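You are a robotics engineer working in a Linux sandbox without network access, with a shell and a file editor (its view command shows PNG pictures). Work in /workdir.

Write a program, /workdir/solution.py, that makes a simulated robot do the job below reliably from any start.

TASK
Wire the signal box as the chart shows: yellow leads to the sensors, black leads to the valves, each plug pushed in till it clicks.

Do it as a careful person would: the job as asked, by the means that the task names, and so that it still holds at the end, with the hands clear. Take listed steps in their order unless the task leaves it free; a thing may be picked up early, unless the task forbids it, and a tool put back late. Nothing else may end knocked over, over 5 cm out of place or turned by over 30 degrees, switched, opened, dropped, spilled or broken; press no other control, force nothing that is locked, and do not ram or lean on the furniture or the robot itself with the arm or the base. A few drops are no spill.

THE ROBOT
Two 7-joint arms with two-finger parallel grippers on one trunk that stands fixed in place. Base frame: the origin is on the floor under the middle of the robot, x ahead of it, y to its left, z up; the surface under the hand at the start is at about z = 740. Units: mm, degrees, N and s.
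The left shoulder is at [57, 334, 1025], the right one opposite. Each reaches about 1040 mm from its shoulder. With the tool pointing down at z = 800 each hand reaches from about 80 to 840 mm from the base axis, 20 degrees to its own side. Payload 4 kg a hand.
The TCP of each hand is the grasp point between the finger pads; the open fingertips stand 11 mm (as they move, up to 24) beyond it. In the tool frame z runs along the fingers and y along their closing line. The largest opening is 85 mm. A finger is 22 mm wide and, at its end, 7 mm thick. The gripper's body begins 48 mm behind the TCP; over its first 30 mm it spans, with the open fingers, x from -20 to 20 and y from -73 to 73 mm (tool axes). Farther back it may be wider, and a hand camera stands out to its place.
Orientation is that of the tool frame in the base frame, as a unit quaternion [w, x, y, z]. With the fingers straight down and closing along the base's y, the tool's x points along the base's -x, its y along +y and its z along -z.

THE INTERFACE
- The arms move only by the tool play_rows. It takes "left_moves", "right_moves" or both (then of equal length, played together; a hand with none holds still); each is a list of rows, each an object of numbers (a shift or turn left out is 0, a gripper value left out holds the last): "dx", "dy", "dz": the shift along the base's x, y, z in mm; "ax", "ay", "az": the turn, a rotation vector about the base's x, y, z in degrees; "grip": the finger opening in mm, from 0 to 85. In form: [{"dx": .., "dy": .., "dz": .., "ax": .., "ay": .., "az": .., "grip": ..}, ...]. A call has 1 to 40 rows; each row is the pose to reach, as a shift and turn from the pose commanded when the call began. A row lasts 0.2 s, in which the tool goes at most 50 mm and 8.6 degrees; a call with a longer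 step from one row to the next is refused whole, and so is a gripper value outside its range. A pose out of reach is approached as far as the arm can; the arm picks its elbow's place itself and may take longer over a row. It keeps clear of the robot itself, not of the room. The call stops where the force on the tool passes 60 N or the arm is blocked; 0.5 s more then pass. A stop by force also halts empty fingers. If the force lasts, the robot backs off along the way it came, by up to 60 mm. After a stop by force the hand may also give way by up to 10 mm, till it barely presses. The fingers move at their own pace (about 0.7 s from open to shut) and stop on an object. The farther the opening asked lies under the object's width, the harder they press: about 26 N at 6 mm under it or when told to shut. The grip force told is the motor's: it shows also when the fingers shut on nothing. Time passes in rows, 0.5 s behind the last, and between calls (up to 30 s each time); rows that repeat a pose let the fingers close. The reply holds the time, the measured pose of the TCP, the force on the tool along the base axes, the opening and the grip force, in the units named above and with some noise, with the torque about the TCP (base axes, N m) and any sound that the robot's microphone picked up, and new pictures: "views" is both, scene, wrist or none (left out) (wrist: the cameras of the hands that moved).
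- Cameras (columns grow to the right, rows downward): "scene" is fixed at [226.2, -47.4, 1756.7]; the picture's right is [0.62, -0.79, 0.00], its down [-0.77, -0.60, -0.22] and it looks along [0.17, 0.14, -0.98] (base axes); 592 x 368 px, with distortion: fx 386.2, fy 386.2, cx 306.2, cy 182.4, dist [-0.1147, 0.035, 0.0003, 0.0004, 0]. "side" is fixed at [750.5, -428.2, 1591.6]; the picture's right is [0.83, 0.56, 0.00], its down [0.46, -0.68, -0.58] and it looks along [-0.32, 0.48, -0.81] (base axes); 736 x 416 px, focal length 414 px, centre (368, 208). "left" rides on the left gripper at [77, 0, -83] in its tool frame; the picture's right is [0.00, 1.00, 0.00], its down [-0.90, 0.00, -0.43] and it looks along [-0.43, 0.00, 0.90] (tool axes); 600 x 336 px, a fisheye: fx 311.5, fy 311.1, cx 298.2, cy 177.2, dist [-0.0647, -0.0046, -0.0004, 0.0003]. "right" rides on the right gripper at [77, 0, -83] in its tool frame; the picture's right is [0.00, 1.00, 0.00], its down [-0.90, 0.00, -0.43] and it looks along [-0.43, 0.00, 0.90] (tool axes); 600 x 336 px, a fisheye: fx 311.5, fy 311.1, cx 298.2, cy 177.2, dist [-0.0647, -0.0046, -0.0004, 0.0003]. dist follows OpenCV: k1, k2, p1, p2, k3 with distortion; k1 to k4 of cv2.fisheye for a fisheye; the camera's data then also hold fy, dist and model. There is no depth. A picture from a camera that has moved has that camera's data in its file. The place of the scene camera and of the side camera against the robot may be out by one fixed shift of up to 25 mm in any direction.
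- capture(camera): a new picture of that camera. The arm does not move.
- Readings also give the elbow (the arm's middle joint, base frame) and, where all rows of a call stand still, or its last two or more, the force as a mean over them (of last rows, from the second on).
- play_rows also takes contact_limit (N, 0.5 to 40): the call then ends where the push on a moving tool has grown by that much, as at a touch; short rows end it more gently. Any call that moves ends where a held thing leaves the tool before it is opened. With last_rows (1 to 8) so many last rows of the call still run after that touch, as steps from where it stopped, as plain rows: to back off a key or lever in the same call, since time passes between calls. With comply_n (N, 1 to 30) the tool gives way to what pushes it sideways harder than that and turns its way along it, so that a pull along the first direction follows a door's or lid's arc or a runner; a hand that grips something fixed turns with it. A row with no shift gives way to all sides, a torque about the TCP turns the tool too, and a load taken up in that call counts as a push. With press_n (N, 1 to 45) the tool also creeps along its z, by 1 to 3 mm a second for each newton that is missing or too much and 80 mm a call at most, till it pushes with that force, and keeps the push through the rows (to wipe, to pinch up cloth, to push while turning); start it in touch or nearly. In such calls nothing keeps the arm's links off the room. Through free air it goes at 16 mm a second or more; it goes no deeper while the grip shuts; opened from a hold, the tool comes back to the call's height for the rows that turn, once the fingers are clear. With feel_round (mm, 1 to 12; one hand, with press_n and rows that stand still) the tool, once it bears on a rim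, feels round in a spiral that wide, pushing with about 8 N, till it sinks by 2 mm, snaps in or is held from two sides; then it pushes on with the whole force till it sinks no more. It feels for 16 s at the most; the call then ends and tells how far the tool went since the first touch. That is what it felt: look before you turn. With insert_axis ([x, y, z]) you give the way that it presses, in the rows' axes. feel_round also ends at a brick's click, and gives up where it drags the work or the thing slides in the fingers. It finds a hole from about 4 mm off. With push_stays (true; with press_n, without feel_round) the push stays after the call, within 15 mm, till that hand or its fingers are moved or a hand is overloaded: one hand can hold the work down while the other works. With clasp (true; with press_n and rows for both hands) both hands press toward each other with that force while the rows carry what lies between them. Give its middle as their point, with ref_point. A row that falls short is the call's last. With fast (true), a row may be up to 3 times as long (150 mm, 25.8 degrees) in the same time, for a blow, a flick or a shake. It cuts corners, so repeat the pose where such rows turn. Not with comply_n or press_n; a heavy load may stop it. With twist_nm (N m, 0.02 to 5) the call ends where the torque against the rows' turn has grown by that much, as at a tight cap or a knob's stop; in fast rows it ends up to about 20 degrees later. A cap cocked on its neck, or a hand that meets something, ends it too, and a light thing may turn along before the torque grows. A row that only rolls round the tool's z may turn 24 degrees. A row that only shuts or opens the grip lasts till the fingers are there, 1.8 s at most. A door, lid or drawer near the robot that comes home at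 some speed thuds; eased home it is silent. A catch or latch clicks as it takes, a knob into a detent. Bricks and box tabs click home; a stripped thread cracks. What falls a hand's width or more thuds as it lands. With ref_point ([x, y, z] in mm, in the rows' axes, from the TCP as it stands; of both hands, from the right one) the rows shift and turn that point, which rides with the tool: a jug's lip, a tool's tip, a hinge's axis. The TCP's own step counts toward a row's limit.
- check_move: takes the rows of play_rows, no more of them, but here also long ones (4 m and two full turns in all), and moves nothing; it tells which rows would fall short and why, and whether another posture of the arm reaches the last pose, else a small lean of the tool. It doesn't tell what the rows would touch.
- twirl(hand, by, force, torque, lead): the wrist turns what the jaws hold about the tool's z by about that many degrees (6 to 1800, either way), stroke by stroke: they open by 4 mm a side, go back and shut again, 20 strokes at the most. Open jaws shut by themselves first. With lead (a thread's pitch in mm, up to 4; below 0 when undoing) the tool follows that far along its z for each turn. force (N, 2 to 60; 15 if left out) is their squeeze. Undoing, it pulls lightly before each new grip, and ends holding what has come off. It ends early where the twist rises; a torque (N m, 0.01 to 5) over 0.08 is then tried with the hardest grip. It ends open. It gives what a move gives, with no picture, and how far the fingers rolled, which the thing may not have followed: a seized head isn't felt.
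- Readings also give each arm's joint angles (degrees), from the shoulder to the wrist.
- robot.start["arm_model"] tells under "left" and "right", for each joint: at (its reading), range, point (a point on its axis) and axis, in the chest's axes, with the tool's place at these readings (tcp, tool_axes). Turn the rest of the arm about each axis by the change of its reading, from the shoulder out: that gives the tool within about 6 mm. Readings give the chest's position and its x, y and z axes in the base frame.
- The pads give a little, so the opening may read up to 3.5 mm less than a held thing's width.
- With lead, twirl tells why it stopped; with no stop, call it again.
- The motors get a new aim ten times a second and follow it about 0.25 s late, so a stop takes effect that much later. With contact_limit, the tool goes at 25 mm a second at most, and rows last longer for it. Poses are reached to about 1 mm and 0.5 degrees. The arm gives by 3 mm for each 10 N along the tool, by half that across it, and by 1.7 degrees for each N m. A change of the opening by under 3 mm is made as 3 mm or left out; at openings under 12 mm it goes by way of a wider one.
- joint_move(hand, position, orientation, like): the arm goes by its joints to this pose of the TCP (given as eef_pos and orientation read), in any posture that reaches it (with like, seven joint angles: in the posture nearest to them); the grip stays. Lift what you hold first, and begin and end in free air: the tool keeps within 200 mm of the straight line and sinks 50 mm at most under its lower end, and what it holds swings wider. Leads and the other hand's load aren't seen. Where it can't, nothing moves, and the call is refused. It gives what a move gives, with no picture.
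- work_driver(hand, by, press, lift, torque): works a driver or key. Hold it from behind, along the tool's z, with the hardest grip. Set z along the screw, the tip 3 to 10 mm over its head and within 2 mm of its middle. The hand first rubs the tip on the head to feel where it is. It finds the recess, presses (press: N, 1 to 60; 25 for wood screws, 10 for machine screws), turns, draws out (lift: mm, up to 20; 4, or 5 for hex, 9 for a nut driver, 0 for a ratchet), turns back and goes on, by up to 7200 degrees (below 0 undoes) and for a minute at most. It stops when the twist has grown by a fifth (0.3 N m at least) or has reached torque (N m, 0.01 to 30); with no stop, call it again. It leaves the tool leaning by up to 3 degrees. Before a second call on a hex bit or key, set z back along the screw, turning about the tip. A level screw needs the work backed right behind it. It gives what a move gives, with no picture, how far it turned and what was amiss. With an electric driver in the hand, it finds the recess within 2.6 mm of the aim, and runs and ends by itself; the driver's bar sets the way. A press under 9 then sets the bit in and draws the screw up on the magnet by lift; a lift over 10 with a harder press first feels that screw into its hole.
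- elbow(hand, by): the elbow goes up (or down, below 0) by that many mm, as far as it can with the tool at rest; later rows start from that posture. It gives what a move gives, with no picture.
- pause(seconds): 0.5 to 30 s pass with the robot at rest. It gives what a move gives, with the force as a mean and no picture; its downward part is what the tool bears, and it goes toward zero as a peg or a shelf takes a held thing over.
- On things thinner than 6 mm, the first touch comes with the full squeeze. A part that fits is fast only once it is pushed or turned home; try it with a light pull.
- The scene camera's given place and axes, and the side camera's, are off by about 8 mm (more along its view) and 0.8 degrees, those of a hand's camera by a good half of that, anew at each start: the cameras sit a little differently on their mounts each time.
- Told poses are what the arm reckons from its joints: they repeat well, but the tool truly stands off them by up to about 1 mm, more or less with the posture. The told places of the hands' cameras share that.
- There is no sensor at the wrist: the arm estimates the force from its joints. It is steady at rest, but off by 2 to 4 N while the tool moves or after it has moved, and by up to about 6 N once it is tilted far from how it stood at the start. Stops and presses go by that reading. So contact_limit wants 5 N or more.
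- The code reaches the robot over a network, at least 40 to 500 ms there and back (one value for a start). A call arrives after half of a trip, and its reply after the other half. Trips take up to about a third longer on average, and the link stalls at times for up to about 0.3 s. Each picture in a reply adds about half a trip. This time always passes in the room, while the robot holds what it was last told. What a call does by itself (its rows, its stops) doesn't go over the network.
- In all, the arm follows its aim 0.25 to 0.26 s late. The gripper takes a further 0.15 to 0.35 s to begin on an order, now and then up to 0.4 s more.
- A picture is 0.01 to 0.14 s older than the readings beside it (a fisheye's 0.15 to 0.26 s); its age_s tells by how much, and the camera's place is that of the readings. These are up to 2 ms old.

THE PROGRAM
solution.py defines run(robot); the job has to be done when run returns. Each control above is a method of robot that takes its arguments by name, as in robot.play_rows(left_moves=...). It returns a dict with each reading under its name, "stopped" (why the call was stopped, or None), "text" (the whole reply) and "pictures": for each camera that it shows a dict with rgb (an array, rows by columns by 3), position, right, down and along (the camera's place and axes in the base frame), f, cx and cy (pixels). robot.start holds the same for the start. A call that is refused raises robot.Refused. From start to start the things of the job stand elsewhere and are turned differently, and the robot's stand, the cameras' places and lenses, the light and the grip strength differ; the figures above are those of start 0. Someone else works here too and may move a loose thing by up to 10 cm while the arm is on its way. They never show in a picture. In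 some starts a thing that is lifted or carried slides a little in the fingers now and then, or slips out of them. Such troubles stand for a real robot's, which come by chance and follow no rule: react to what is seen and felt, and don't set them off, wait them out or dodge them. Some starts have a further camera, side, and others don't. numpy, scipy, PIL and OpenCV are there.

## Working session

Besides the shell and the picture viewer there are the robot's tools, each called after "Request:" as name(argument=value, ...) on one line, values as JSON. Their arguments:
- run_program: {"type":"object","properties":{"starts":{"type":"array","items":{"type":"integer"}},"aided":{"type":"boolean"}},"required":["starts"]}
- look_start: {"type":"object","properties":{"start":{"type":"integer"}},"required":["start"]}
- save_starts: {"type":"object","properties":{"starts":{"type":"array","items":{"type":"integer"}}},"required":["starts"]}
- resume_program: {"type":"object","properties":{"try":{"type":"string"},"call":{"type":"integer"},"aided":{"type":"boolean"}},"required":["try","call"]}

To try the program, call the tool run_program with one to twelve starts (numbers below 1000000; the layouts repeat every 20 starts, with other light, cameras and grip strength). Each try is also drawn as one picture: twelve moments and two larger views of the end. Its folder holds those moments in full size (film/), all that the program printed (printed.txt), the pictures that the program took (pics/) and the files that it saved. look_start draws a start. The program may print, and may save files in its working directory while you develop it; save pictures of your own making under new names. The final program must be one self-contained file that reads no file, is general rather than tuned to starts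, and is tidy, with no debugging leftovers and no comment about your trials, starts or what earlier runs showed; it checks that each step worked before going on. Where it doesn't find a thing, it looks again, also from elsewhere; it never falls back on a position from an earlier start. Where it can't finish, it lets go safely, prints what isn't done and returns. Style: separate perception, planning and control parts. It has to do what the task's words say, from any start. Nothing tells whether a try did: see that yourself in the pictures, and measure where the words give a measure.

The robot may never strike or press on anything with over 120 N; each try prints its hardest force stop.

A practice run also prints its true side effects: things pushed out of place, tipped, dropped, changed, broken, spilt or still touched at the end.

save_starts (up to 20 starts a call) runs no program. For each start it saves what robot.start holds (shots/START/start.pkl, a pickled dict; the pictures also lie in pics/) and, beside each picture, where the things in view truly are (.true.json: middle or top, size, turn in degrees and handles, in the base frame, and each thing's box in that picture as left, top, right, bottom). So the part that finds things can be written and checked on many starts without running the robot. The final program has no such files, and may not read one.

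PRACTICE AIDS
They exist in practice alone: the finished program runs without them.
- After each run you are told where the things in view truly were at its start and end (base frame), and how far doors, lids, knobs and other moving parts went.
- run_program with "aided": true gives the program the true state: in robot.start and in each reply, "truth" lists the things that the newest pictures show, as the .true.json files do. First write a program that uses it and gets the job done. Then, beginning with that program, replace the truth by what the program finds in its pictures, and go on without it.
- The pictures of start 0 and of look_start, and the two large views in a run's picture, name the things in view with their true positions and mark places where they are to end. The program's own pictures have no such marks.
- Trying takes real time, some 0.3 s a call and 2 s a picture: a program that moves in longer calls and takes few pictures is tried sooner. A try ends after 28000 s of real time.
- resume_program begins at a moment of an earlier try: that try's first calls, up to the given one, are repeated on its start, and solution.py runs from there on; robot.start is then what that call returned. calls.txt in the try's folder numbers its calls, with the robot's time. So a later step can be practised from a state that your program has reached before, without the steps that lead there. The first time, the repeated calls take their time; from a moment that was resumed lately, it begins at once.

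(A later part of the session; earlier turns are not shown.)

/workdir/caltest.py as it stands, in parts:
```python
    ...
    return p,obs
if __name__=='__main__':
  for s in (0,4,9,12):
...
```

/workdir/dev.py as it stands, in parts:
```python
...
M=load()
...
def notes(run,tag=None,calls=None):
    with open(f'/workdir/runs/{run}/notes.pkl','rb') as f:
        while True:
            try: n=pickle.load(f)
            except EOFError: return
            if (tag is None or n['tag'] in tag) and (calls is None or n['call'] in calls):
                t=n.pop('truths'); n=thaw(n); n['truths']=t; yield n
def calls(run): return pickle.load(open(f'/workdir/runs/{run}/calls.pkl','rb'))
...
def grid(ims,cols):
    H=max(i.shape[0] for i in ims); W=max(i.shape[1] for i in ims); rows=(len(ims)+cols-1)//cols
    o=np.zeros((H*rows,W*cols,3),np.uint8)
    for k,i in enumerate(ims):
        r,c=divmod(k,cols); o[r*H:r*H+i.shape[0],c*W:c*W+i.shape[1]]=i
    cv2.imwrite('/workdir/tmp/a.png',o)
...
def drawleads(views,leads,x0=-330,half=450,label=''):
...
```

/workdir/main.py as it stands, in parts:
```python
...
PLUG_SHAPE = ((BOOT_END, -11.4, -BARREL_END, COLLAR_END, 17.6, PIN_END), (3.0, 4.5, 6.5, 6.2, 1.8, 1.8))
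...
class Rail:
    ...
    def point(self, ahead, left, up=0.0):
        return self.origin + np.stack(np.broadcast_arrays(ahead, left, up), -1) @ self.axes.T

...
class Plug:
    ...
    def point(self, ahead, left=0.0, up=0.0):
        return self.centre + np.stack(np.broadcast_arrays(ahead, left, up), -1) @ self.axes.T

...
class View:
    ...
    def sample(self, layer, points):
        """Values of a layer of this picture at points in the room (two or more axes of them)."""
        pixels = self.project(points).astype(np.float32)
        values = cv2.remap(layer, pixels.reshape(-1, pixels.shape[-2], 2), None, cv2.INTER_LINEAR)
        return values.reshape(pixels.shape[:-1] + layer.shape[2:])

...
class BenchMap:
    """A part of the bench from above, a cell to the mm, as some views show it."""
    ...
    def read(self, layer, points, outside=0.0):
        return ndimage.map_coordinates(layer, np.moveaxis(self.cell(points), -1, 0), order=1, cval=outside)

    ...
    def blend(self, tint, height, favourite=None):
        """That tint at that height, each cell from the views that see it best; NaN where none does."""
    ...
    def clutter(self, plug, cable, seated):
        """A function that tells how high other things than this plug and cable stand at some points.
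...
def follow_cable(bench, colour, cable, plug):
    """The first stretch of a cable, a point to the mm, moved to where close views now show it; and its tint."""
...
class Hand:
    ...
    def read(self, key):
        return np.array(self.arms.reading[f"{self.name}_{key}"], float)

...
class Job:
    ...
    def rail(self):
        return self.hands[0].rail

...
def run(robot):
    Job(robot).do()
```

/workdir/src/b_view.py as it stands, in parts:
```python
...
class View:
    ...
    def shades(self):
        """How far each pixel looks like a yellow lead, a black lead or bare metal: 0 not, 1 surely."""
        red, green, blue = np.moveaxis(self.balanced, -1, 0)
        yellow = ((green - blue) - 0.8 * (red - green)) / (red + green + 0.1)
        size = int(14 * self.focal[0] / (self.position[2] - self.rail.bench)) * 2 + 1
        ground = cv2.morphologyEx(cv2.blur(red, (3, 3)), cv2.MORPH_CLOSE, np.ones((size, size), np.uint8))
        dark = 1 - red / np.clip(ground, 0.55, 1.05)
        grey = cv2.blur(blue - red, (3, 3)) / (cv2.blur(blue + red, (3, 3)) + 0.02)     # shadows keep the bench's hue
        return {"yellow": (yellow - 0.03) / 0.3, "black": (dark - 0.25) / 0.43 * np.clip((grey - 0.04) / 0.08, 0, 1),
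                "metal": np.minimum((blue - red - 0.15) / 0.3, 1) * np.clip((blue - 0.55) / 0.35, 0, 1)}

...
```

```bash
cd /workdir; cat runs/012_start9/log.txt | grep -v " gap "; grep " gap " runs/012_start9/log.txt | awk '{printf "%s:%s=%s ", $1,$3,$4}'
```

```text
  0 rail 0.74
 10 left 67 [680.3 -109.1 782.2] 0.00
 20 right 62 [681.2 -110.1 781.8] -0.01
 21 [(0, 5), (1, 7), (2, 4), (3, 6), (9, 11), (10, 12), (8, 13)] 0.42
 25 survey 8 {'yellow': True, 'black': True} [8.2, 6.8, 7.2, 7.5, 8.2, 8.6, 8.1]
 25 plan 17.93
 25 STEP black [-38.0 -171.0] -30.00 to 9 right 0.00
 29 grasp 0.40 21.00 -4.50 2 score 0.94 7.62
 32 down [0.5 0.6 0.2] [-0.1 -0.8 0.5]
 33 width 12.90
 38 push 0 over 4.01 short -0.10 force 9.37 snap
 41 SEATED 9
 43 survey 4 {'yellow': True, 'black': True} [6.9, 8.1, 7.3, 7.7, 6.5, 68.9, 113.7]
 43 plan 22.43
 43 STEP black [-64.0 -217.0] -30.00 to 11 right -0.65
 47 grasp 0.00 21.00 -1.00 0 score 0.94 6.96
 50 down [0.2 -0.2 -0.6] [0.0 -0.6 -0.3]
 51 width 12.90
 56 push 0 over 3.71 short -0.73 force 8.92 snap
 59 SEATED 11
 61 survey 4 {'yellow': True, 'black': True} [7.2, 7.6, 7.8, 7.8, 105.0, 114.9]
 61 plan 19.29
 61 STEP black [-148.0 -211.0] 12.00 to 10 right -0.64
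 65 grasp 0.15 21.00 -1.00 4 score 0.90 6.49
 68 down [-0.3 -0.2 -0.5] [-1.1 -0.3 2.1]
 69 width 12.90
 74 push 0 over 5.81 short -1.25 force 9.68 snap
 77 SEATED 10
 79 survey 4 {'yellow': True, 'black': True} [6.9, 7.1, 8.2, 7.9, 6.7, 94.4]
 79 plan 24.33
 79 STEP black [-105.0 -284.0] -48.00 to 12 right -0.79
 83 grasp 0.00 21.00 -1.00 0 score 0.95 6.57
 86 down [-0.2 -0.5 0.2] [-0.9 -0.7 1.5]
 87 width 12.90
 95 push 2.60 over 4.16 short 0.49 force 10.32 snap
 98 SEATED 12
100 survey 4 {'yellow': True, 'black': True} [7.2, 6.8, 7.8, 7.5, 87.9]
100 plan 21.81
100 STEP yellow [-40.0 202.0] 6.00 to 6 left 1.57
104 grasp 0.00 21.00 -1.00 6 score 0.90 6.44
107 down [0.4 0.1 -0.1] [1.0 -0.4 1.0]
108 width 12.90
113 push 0 over 5.96 short -1.10 force 9.60 snap
116 SEATED 6
118 survey 4 {'yellow': True, 'black': True} [6.4, 7.1, 6.9, 7.6, 88.2]
118 plan 20.89
118 STEP yellow [-41.0 246.0] 36.00 to 3 left 0.29
122 grasp 0.00 21.00 -1.00 4 score 0.85 6.36
125 down [0.2 -0.3 0.3] [0.1 -0.2 1.1]
126 width 12.90
131 push 0 over 4.87 short -0.48 force 9.36 snap
134 SEATED 3
136 survey 4 {'yellow': True, 'black': True} [6.7, 7.3, 7.9, 88.0]
136 plan 22.92
136 STEP yellow [-68.0 120.0] 12.00 to 2 left 0.02
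140 grasp 0.00 21.00 -1.00 0 score 0.89 6.58
143 down [0.1 0.1 0.5] [0.3 0.4 0.1]
144 width 12.90
150 push 1.30 over 5.13 short -0.49 force 9.31 snap
153 SEATED 2
155 survey 4 {'yellow': True, 'black': True} [6.7, 8.1, 7.3, 87.9]
155 plan 32.74
155 STEP yellow [-16.0 56.0] -30.00 to 4 left inf
155 BLOCKED no hand can bring the plug to its socket from there
159 TUG right 0.42 [-47.4 74.4 -39.8] -28.86 to [-72.3 99.0 -4.4] 1.71
162 down [-0.4 -0.2 -0.2] [0.9 -1.5 2.3]
163 width 3.50
168 survey 4 {'yellow': True, 'black': True} [6.6, 7.9, 7.0, 88.5]
168 plan 23.11
168 STEP yellow [-38.0 78.0] -30.00 to 4 right 0.92
172 grasp 0.00 21.00 -1.00 6 score 0.83 7.69
175 down [0.6 0.6 -0.3] [-0.1 0.2 1.0]
176 width 12.90
182 push -1.30 over 1.75 short 1.99 force 8.33 snap
185 SEATED 4
187 survey 4 {'yellow': True, 'black': True} [7.7, 7.3, 87.8]
187 plan 20.68
187 STEP yellow [-42.0 326.0] -12.00 to 5 left 0.62
191 grasp 0.00 21.00 -1.00 4 score 0.91 6.62
194 down [-0.2 0.3 -0.0] [-0.3 0.5 0.2]
195 width 12.90
204 push 2.60 over 6.58 short -1.04 force 10.09 snap
207 SEATED 5
209 survey 4 {'yellow': True, 'black': True} [5.7, 6.8, 87.0]
209 plan 19.99
209 STEP yellow [-16.0 288.0] 30.00 to 0 left inf
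209 BLOCKED no hand can bring the plug to its socket from there
213 TUG left 2.82 [-69.0 255.2 -39.8] 9.85 to [-122.5 267.8 -4.4] 2.21
216 down [0.1 0.6 -0.0] [0.2 0.0 0.9]
217 width 3.90
222 survey 4 {'yellow': True, 'black': True} [5.5, 7.0, 88.5]
222 plan 16.02
222 STEP yellow [-60.0 286.0] 36.00 to 0 left -0.35
226 grasp 0.00 21.00 -1.00 0 score 0.85 6.63
229 down [-0.0 0.2 0.2] [-1.1 -0.7 -0.2]
230 width 12.90
235 push 0 over 3.74 short 0.07 force 9.97 snap
238 SEATED 0
240 survey 4 {'yellow': True, 'black': True} [6.5, 88.6]
240 plan 14.49
240 STEP yellow [-98.0 15.0] -30.00 to 1 left 0.77
244 grasp 0.00 21.00 -1.00 4 score 0.91 6.71
247 down [0.3 -0.1 0.1] [-1.0 0.2 0.1]
248 width 12.90
253 push 0 over 4.38 short -0.59 force 9.95 snap
256 SEATED 1
258 survey 4 {'yellow': True, 'black': True} [4.7, 88.1]
258 plan 9.45
258 STEP yellow [-138.0 -27.0] -60.00 to 7 right -0.13
262 grasp 0.00 21.00 -1.00 2 score 0.85 7.20
265 down [0.4 0.2 0.5] [-0.1 -1.0 1.9]
266 width 12.90
276 push -2.60 over 4.88 short -0.68 force 11.63 snap
279 SEATED 7
281 survey 4 {'yellow': True, 'black': True} [88.1]
281 plan 9.95
281 STEP black [-128.0 -71.0] 0.00 to 8 right -0.35
285 grasp 22.70 21.00 -8.00 -2 score 0.83 6.55
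285 BLOCKED there is no room for the fingers
288 TUG right 12.26 [-142.8 -102.1 -39.8] 283.59 to [-207.0 -149.8 -4.4] 7.14
291 down [0.1 -0.7 -0.0] [-1.3 -0.4 1.4]
292 width 0.00
294 TROUBLE the fingers do not shut on the right thing
296 survey 4 {'yellow': True, 'black': True} [87.4]
296 plan 15.43
296 STEP black [-131.0 -122.0] -6.00 to 13 right -0.46
300 grasp 23.40 17.00 -8.00 -4 score 0.90 6.36
300 BLOCKED there is no room for the fingers
303 TUG right 2.14 [-182.9 -118.5 -39.8] -1.69 to [-236.5 -59.1 -4.4] 2.75
306 down [-0.0 -0.6 -0.1] [0.3 -1.3 0.6]
307 width 3.50
308 HEARD pop
316 survey 8 {'yellow': True, 'black': True} [7.5, 9.6]
316 plan 9.65
316 STEP black [-112.0 -159.0] -48.00 to 11 right -0.54
320 grasp 0.00 21.00 -1.00 0 score 0.89 6.68
323 down [-0.1 0.1 0.5] [-0.9 -1.3 -0.3]
324 width 12.90
330 push 1.30 over 4.18 short -0.63 force 11.29 snap
333 SEATED 11
335 survey 4 {'yellow': True, 'black': True} [78.0]
335 plan 10.13
335 STEP black [-179.0 -84.0] -36.00 to 13 right -0.39
339 grasp 28.80 17.00 2.00 4 score 0.77 6.98
339 BLOCKED there is no room for the fingers
342 TUG right 1.90 [-295.9 2.4 -39.8] -33.72 to [-310.0 34.5 -4.4] 1.82
345 down [-0.8 0.5 -0.0] [0.1 0.0 1.3]
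346 width 3.90
353 survey 8 {'yellow': True, 'black': True} [10.7]
353 plan 9.15
353 STEP black [-203.0 -63.0] -36.00 to 13 right -0.34
357 grasp 0.00 21.00 -1.00 0 score 0.95 6.64
360 down [0.1 -0.4 0.1] [-0.9 -0.7 -0.6]
361 width 12.90
366 push 0 over 4.75 short -0.67 force 12.35 snap
369 SEATED 13
371 survey 4 {'yellow': True, 'black': True} [7.2]
371 plan 6.00
371 STEP black [-127.0 -37.0] 42.00 to 8 right -0.28
375 grasp 0.50 21.00 -1.00 0 score 0.84 6.59
378 down [0.4 -0.4 -0.1] [1.2 -0.4 1.8]
379 width 12.90
386 push 1.30 over 6.70 short -0.77 force 9.87 snap
389 SEATED 8
312:0=-0.50 312:5=0.00 312:1=-1.00 312:7=-0.50 312:2=0.00 312:4=0.00 312:3=-0.50 312:6=0.00 312:9=-0.50 312:11=None 312:10=-0.50 312:12=0.50 391:0=-0.50 391:5=-0.50 391:1=-0.50 391:7=-0.50 391:2=0.00 391:4=0.00 391:3=-0.50 391:6=-0.50 391:9=-0.50 391:11=0.50 391:10=-0.50 391:12=-0.50 391:8=-1.00 391:13=0.00 
```

View /workdir/runs/012_start0/film.png

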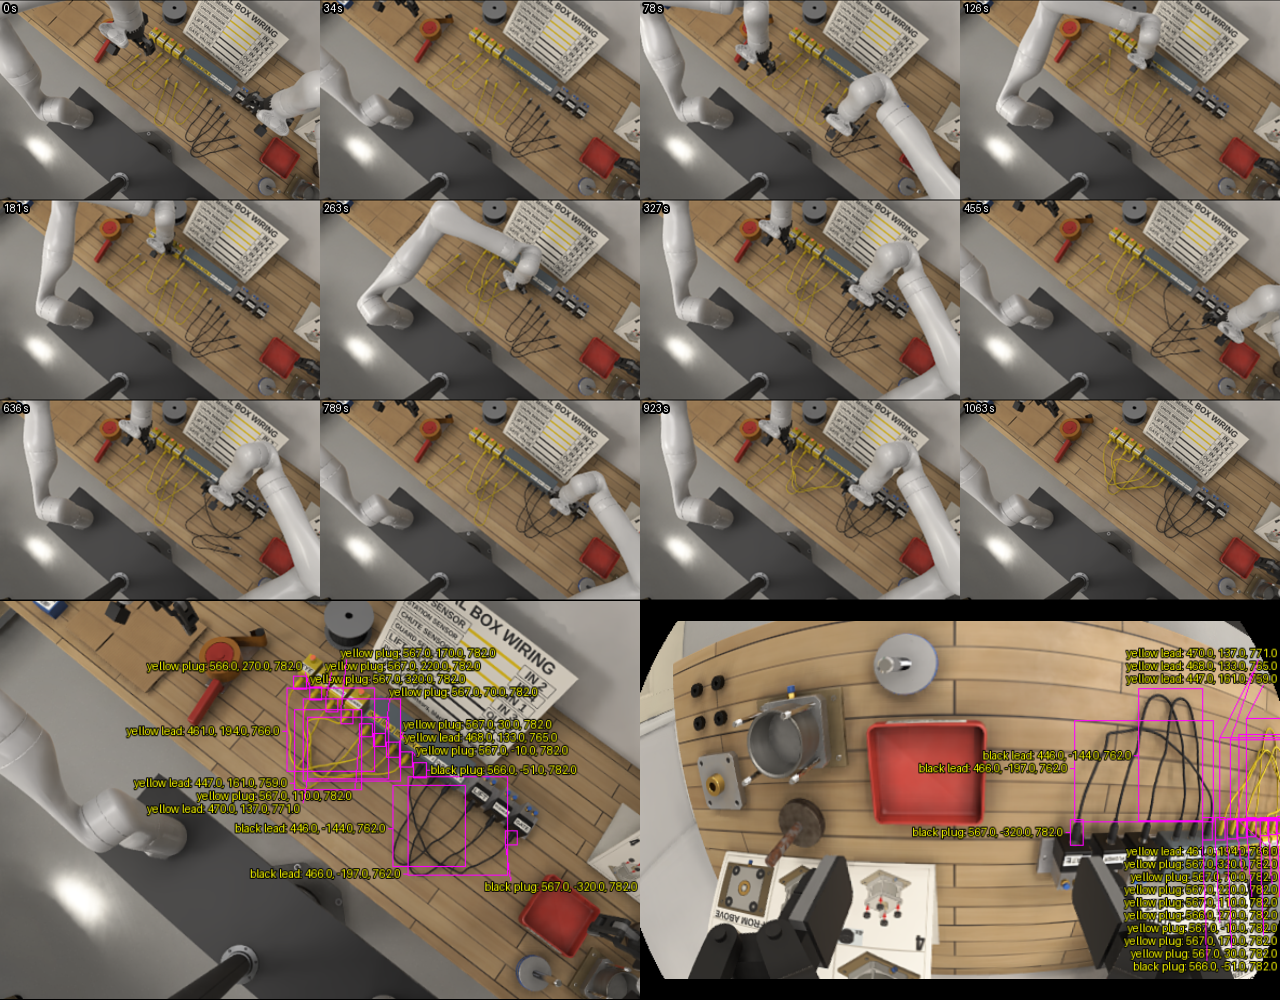

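```bash
cd /workdir; cat > t13.py <<'E'
from dev import *
ims=[]
for r,c in(('012_start0',49),('012_start9',43)):
    n=next(notes(r,['survey'],[c])); V=n['views']; b=M.BenchMap(V)
    ims.append(drawleads(V,n['leads'],-380,450)[:,400:].copy())
    ims.append(np.dstack([(255*np.nan_to_num(b.blend('black',2.2),nan=.3))[:390,470:970].astype(np.uint8)]*3))
    v=V[3]; ims.append(v.rgb[::-1,::-1,::-1].astype(np.uint8).copy())
grid(ims,3)
E
python t13.py
```

```text
(no output)
```

View /workdir/tmp/a.png

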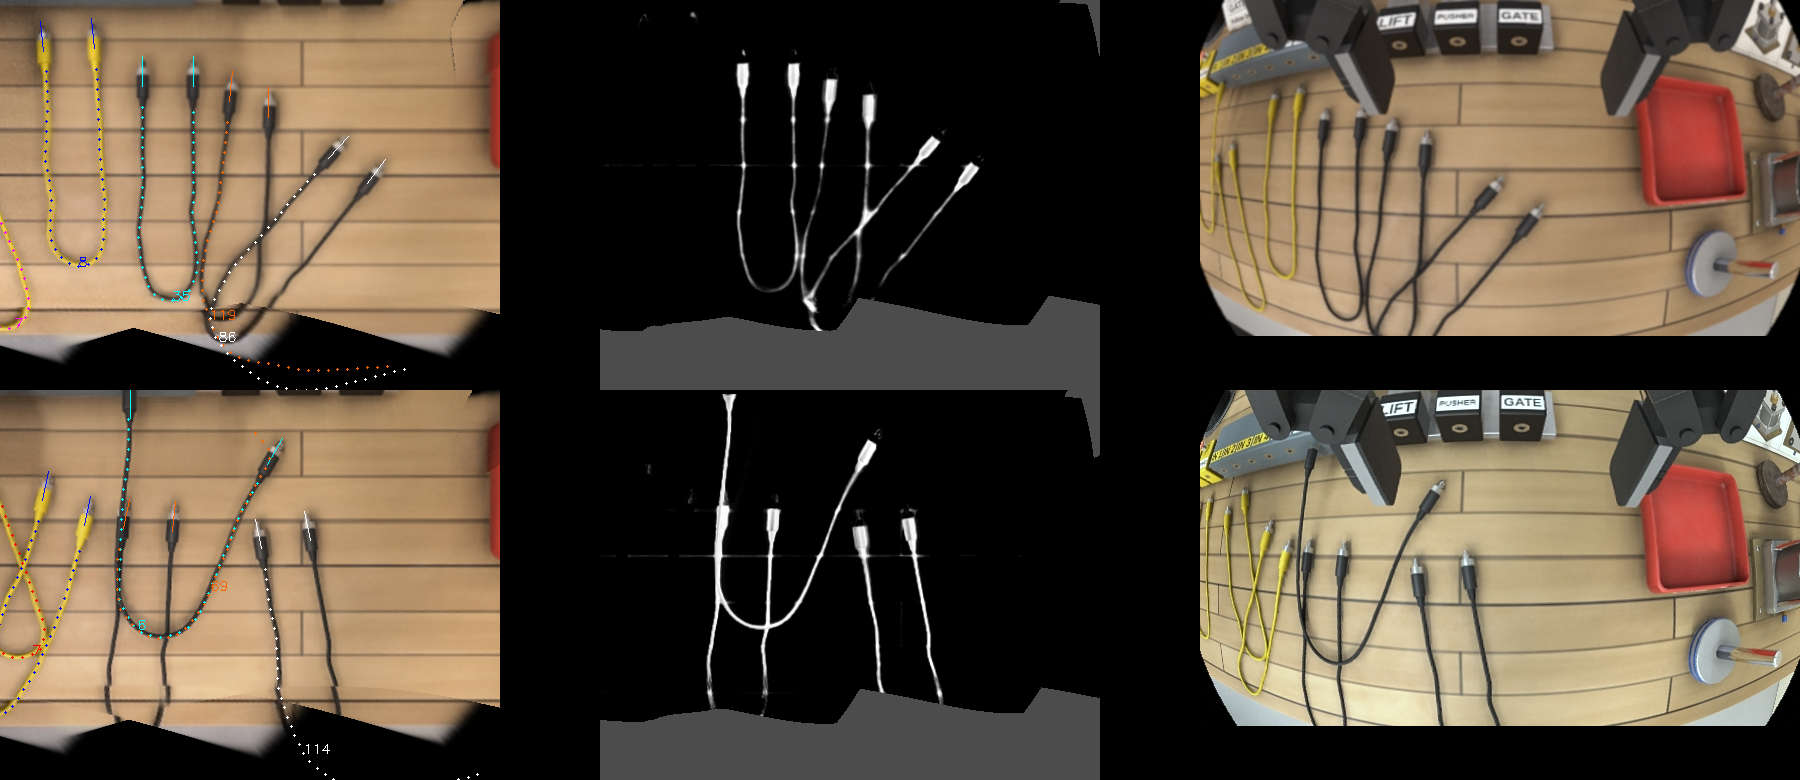

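```bash
cd /workdir; cat > t14.py <<'E'
from dev import *
ims=[]
def tints(v):
    R,G,B=np.moveaxis(v.balanced,-1,0)
    size = int(14 * v.focal[0] / (v.position[2] - v.rail.bench)) * 2 + 1
    ground = cv2.morphologyEx(cv2.blur(R, (3, 3)), cv2.MORPH_CLOSE, np.ones((size, size), np.uint8))
    dark=1-R/np.clip(ground,.55,1.05); base=(dark-.25)/.43
    bare=((dark<.2)&(abs(B/(R+.01)-1)<.2)).astype(np.float32)
    hue=cv2.blur(bare*B,(size,size))/(cv2.blur(bare*R,(size,size))+1e-3)
    g=cv2.blur(B-hue*R,(3,3))/(cv2.blur(dark,(3,3)).clip(.2)*np.clip(ground,.55,1.05))
    return base,g/.2,base*np.clip((g-.03)/.06,0,1)
for r,c,t,k in(('012_start0',49,'survey',3),('012_start9',43,'survey',3),('012_start0',190,'close',0),('012_start9',285,'close',2),('008_start4',97,'survey',1)):
    n=next(notes(r,[t],[c])); v=n['views'][k]
    for L in (*tints(v),v.tints['black']):
        L=np.clip(L,0,1)[:250,180:540][::-1,::-1]; ims.append(np.dstack([(255*L).astype(np.uint8)]*3))
grid(ims,4)
E
python t14.py
```

```text
(no output)
```

View /workdir/tmp/a.png

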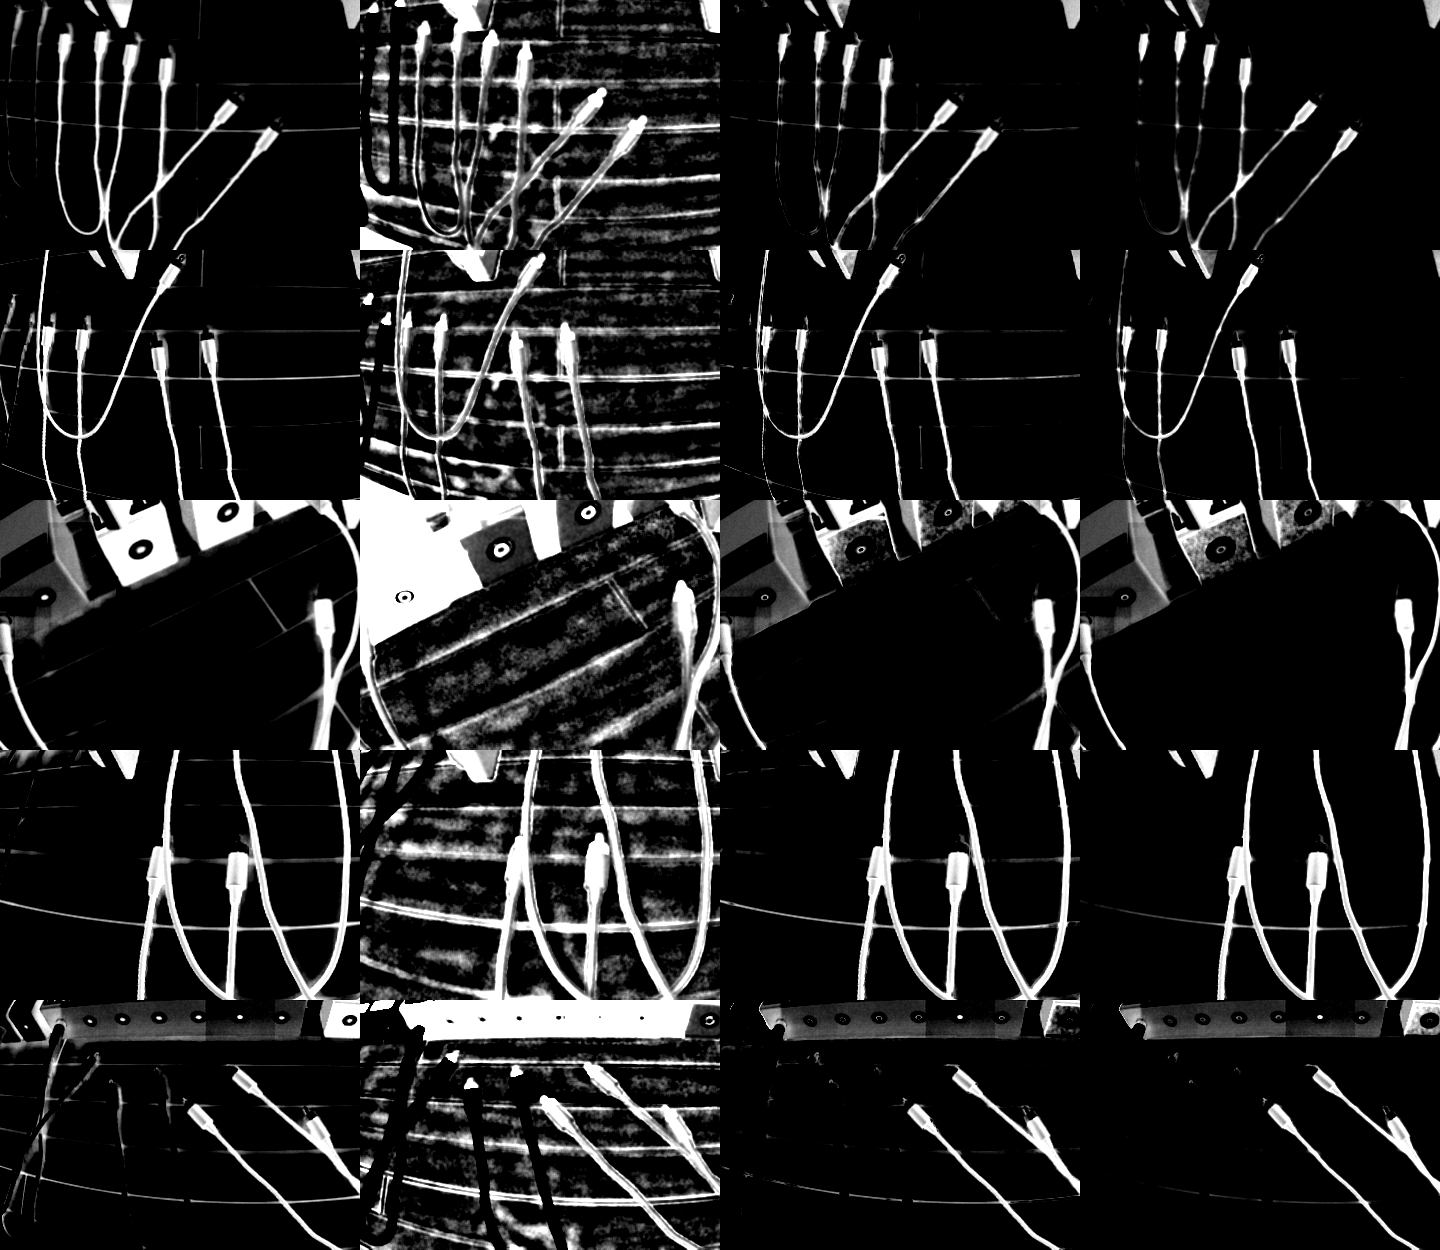

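```bash
cd /workdir; python - <<'E'
p='src/b_view.py'; s=open(p).read()
a=s.index("        size = int(14 * self.focal[0]"); b=s.index('                "metal":')
s=s[:a]+'''        height = self.position[2] - self.rail.bench
        size = int(14 * self.focal[0] / height) * 2 + 1
        ground = cv2.morphologyEx(cv2.blur(red, (3, 3)), cv2.MORPH_CLOSE, np.ones((size, size), np.uint8))
        dark = 1 - red / np.clip(ground, 0.55, 1.05)
        # Shadows and seams keep the bench's hue, but so do cables that are seen from far.
        grey = cv2.blur(blue - red, (3, 3)) / (cv2.blur(blue + red, (3, 3)) + 0.02)
        grey = np.interp(grey, (0.03, 0.11), (np.interp(height, (215, 270), (0.4, 1)), 1)).astype(np.float32)
        return {"yellow": (yellow - 0.03) / 0.3, "black": (dark - 0.25) / 0.43 * grey,
'''+s[b:]
open(p,'w').write(s)
E
cat > sv.py <<'E'
from dev import *
# sv.py cols run:call,call[:centre] ...   (top views of surveys with the leads found)
ims=[]
for a in sys.argv[2:]:
  run,cs,*rest=a.split(':'); cs=range(*map(int,cs.split('-'))) if '-' in cs else [int(c) for c in cs.split(',')]
  for n in notes(run,['survey'],cs):
    im=drawleads(n['views'][:8],n['leads'],-360,450)
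    if rest: mid=int(rest[0]); im=im[:,max(450-mid-250,0):450-mid+250].copy()
    cv2.putText(im,run.split('start')[1]+':%d'%n['call'],(3,im.shape[0]-5),0,.5,(0,255,255),1); ims.append(im)
grid(ims,int(sys.argv[1]))
E
python sv.py 3 012_start0:186,208:-200 012_start0:310,337:170 012_start9:281,296,316,335,353:-150; python - <<'E'
import sys; sys.path.insert(0,'/workdir')
from dev import *
for r,cs in(('012_start0',[196,197,198,199,326,327,328]),('012_start9',[306,307,308])):
    C=calls(r)
    for c in cs:
        x=C[c]; h='right' if 'right_moves' in x['args'] else 'left'
        print(r,c+1,x['time'],h,x[h+'_eef_pos'],x[h+'_wrist_force'],x[h+'_width'],x.get('heard'),len(x['args'][h+'_moves']))
E
```

```text
012_start0 197 545.5 right [458.4, -257.7, 764.1] [-0.2, -1.2, 0.4] 3.6 None 7
012_start0 198 550.5 right [348.8, -252.8, 767.5] [0.9, 1.0, 0.4] 3.6 pop 22
012_start0 199 552.7 right [348.6, -252.8, 767.3] [-0.8, 0.4, 0.6] 13.6 None 6
012_start0 200 555.6 right [348.7, -252.8, 864.9] [0.9, 1.1, -1.3] 13.9 None 12
012_start0 327 878.0 left [563.2, 270.2, 801.2] [1.0, -7.3, -1.9] 12.8 None 4
012_start0 328 881.0 left [562.4, 268.3, 801.2] [-1.9, -2.2, -0.1] 23.1 None 6
012_start0 329 883.5 left [563.9, 274.1, 864.8] [1.1, 0.6, -2.3] 22.4 pop 9
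012_start9 307 794.3 right [498.2, -229.1, 764.3] [0.1, -1.2, 0.5] 3.5 None 7
012_start9 308 798.4 right [444.6, -169.5, 767.7] [1.2, -1.1, 1.3] 3.5 pop 18
012_start9 309 800.6 right [444.8, -169.6, 767.6] [0.9, -1.1, 1.3] 13.3 None 6
```

View /workdir/tmp/a.png

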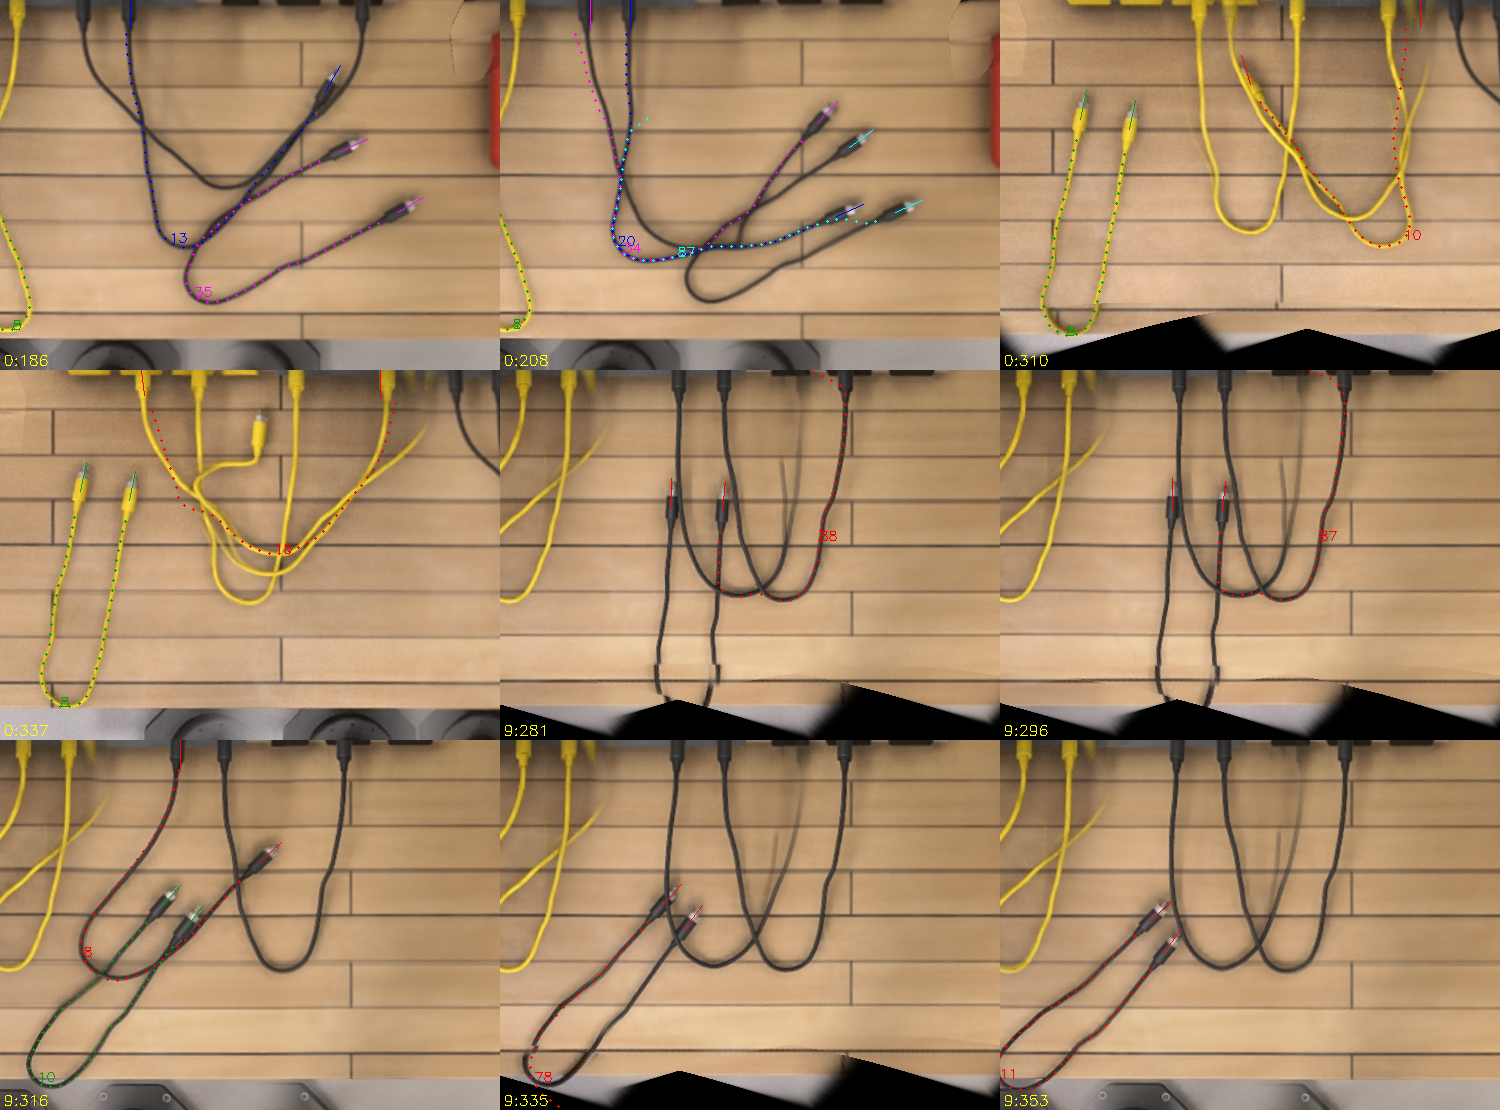

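```bash
cd /workdir; cat > cv.py <<'E'
from dev import *
# cv.py run:call,call ...  close views and clutter maps
import collections
M.log=lambda *a:None
def show(n,r):
    V=n['views']; tug=n['tag']=='tug'; p=n['plug'] if tug else (n['seen'] or n['guess'])
    about=n['piece'].centre if tug else p.centre
    b=M.BenchMap(V,about,130 if tug else 75)
    cable,tint=M.follow_cable(b,n['colour'],n['lead'],p)
    H=b.clutter(p,cable,n['seated']); S=2.4
    yaw=n['piece'].yaw if tug else p.yaw; ref=M.Plug(about,yaw)
    A,L=np.meshgrid(np.arange(55,-55,-1/S),np.arange(55,-55,-1/S),indexing='ij'); P=ref.point(A,L)
    out=[(255*(v.sample(v.rgb,P)/255)**.7)[...,::-1].astype(np.uint8).copy() for v in V]
    h=H(P); im=cv2.applyColorMap((h*6).clip(0,255).astype(np.uint8),cv2.COLORMAP_JET); im[h<.5]=255
    px=lambda Q:((55-((Q-about)@ref.axes)[...,1::-1])*S).round().astype(np.int32)
    for q in px(cable)[::3]: cv2.circle(im,tuple(q.tolist()),1,(0,0,0),-1)
    for s in(1,-1):
        cv2.polylines(im,[px(p.point(np.array(M.PLUG_SHAPE[0]),s*np.array(M.PLUG_SHAPE[1])))],False,(0,0,0))
        g=6.5 if tug else 10.5
        cv2.polylines(im,[px(ref.point(np.array([-12,10,10,-12.]),s*np.array([g,g,g+7.5,g+7.5])))],True,(255,0,255))
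    cv2.putText(im,r.split('start')[1]+':%d'%n['call'],(3,15),0,.5,(0,0,0),1)
    return out+[im]
if __name__=='__main__':
    ims=[]
    for a in sys.argv[1:]:
        r,cs=a.split(':'); cs=range(*map(int,cs.split('-'))) if '-' in cs else [int(c) for c in cs.split(',')]
        for n in notes(r,['close','tug'],cs): ims+=show(n,r)
    grid(ims,8 if len(ims)>16 else 4)
E
python cv.py 012_start0:190,193,235,314 012_start9:285,288,300,303,339,375
```

```text
(no output)
```

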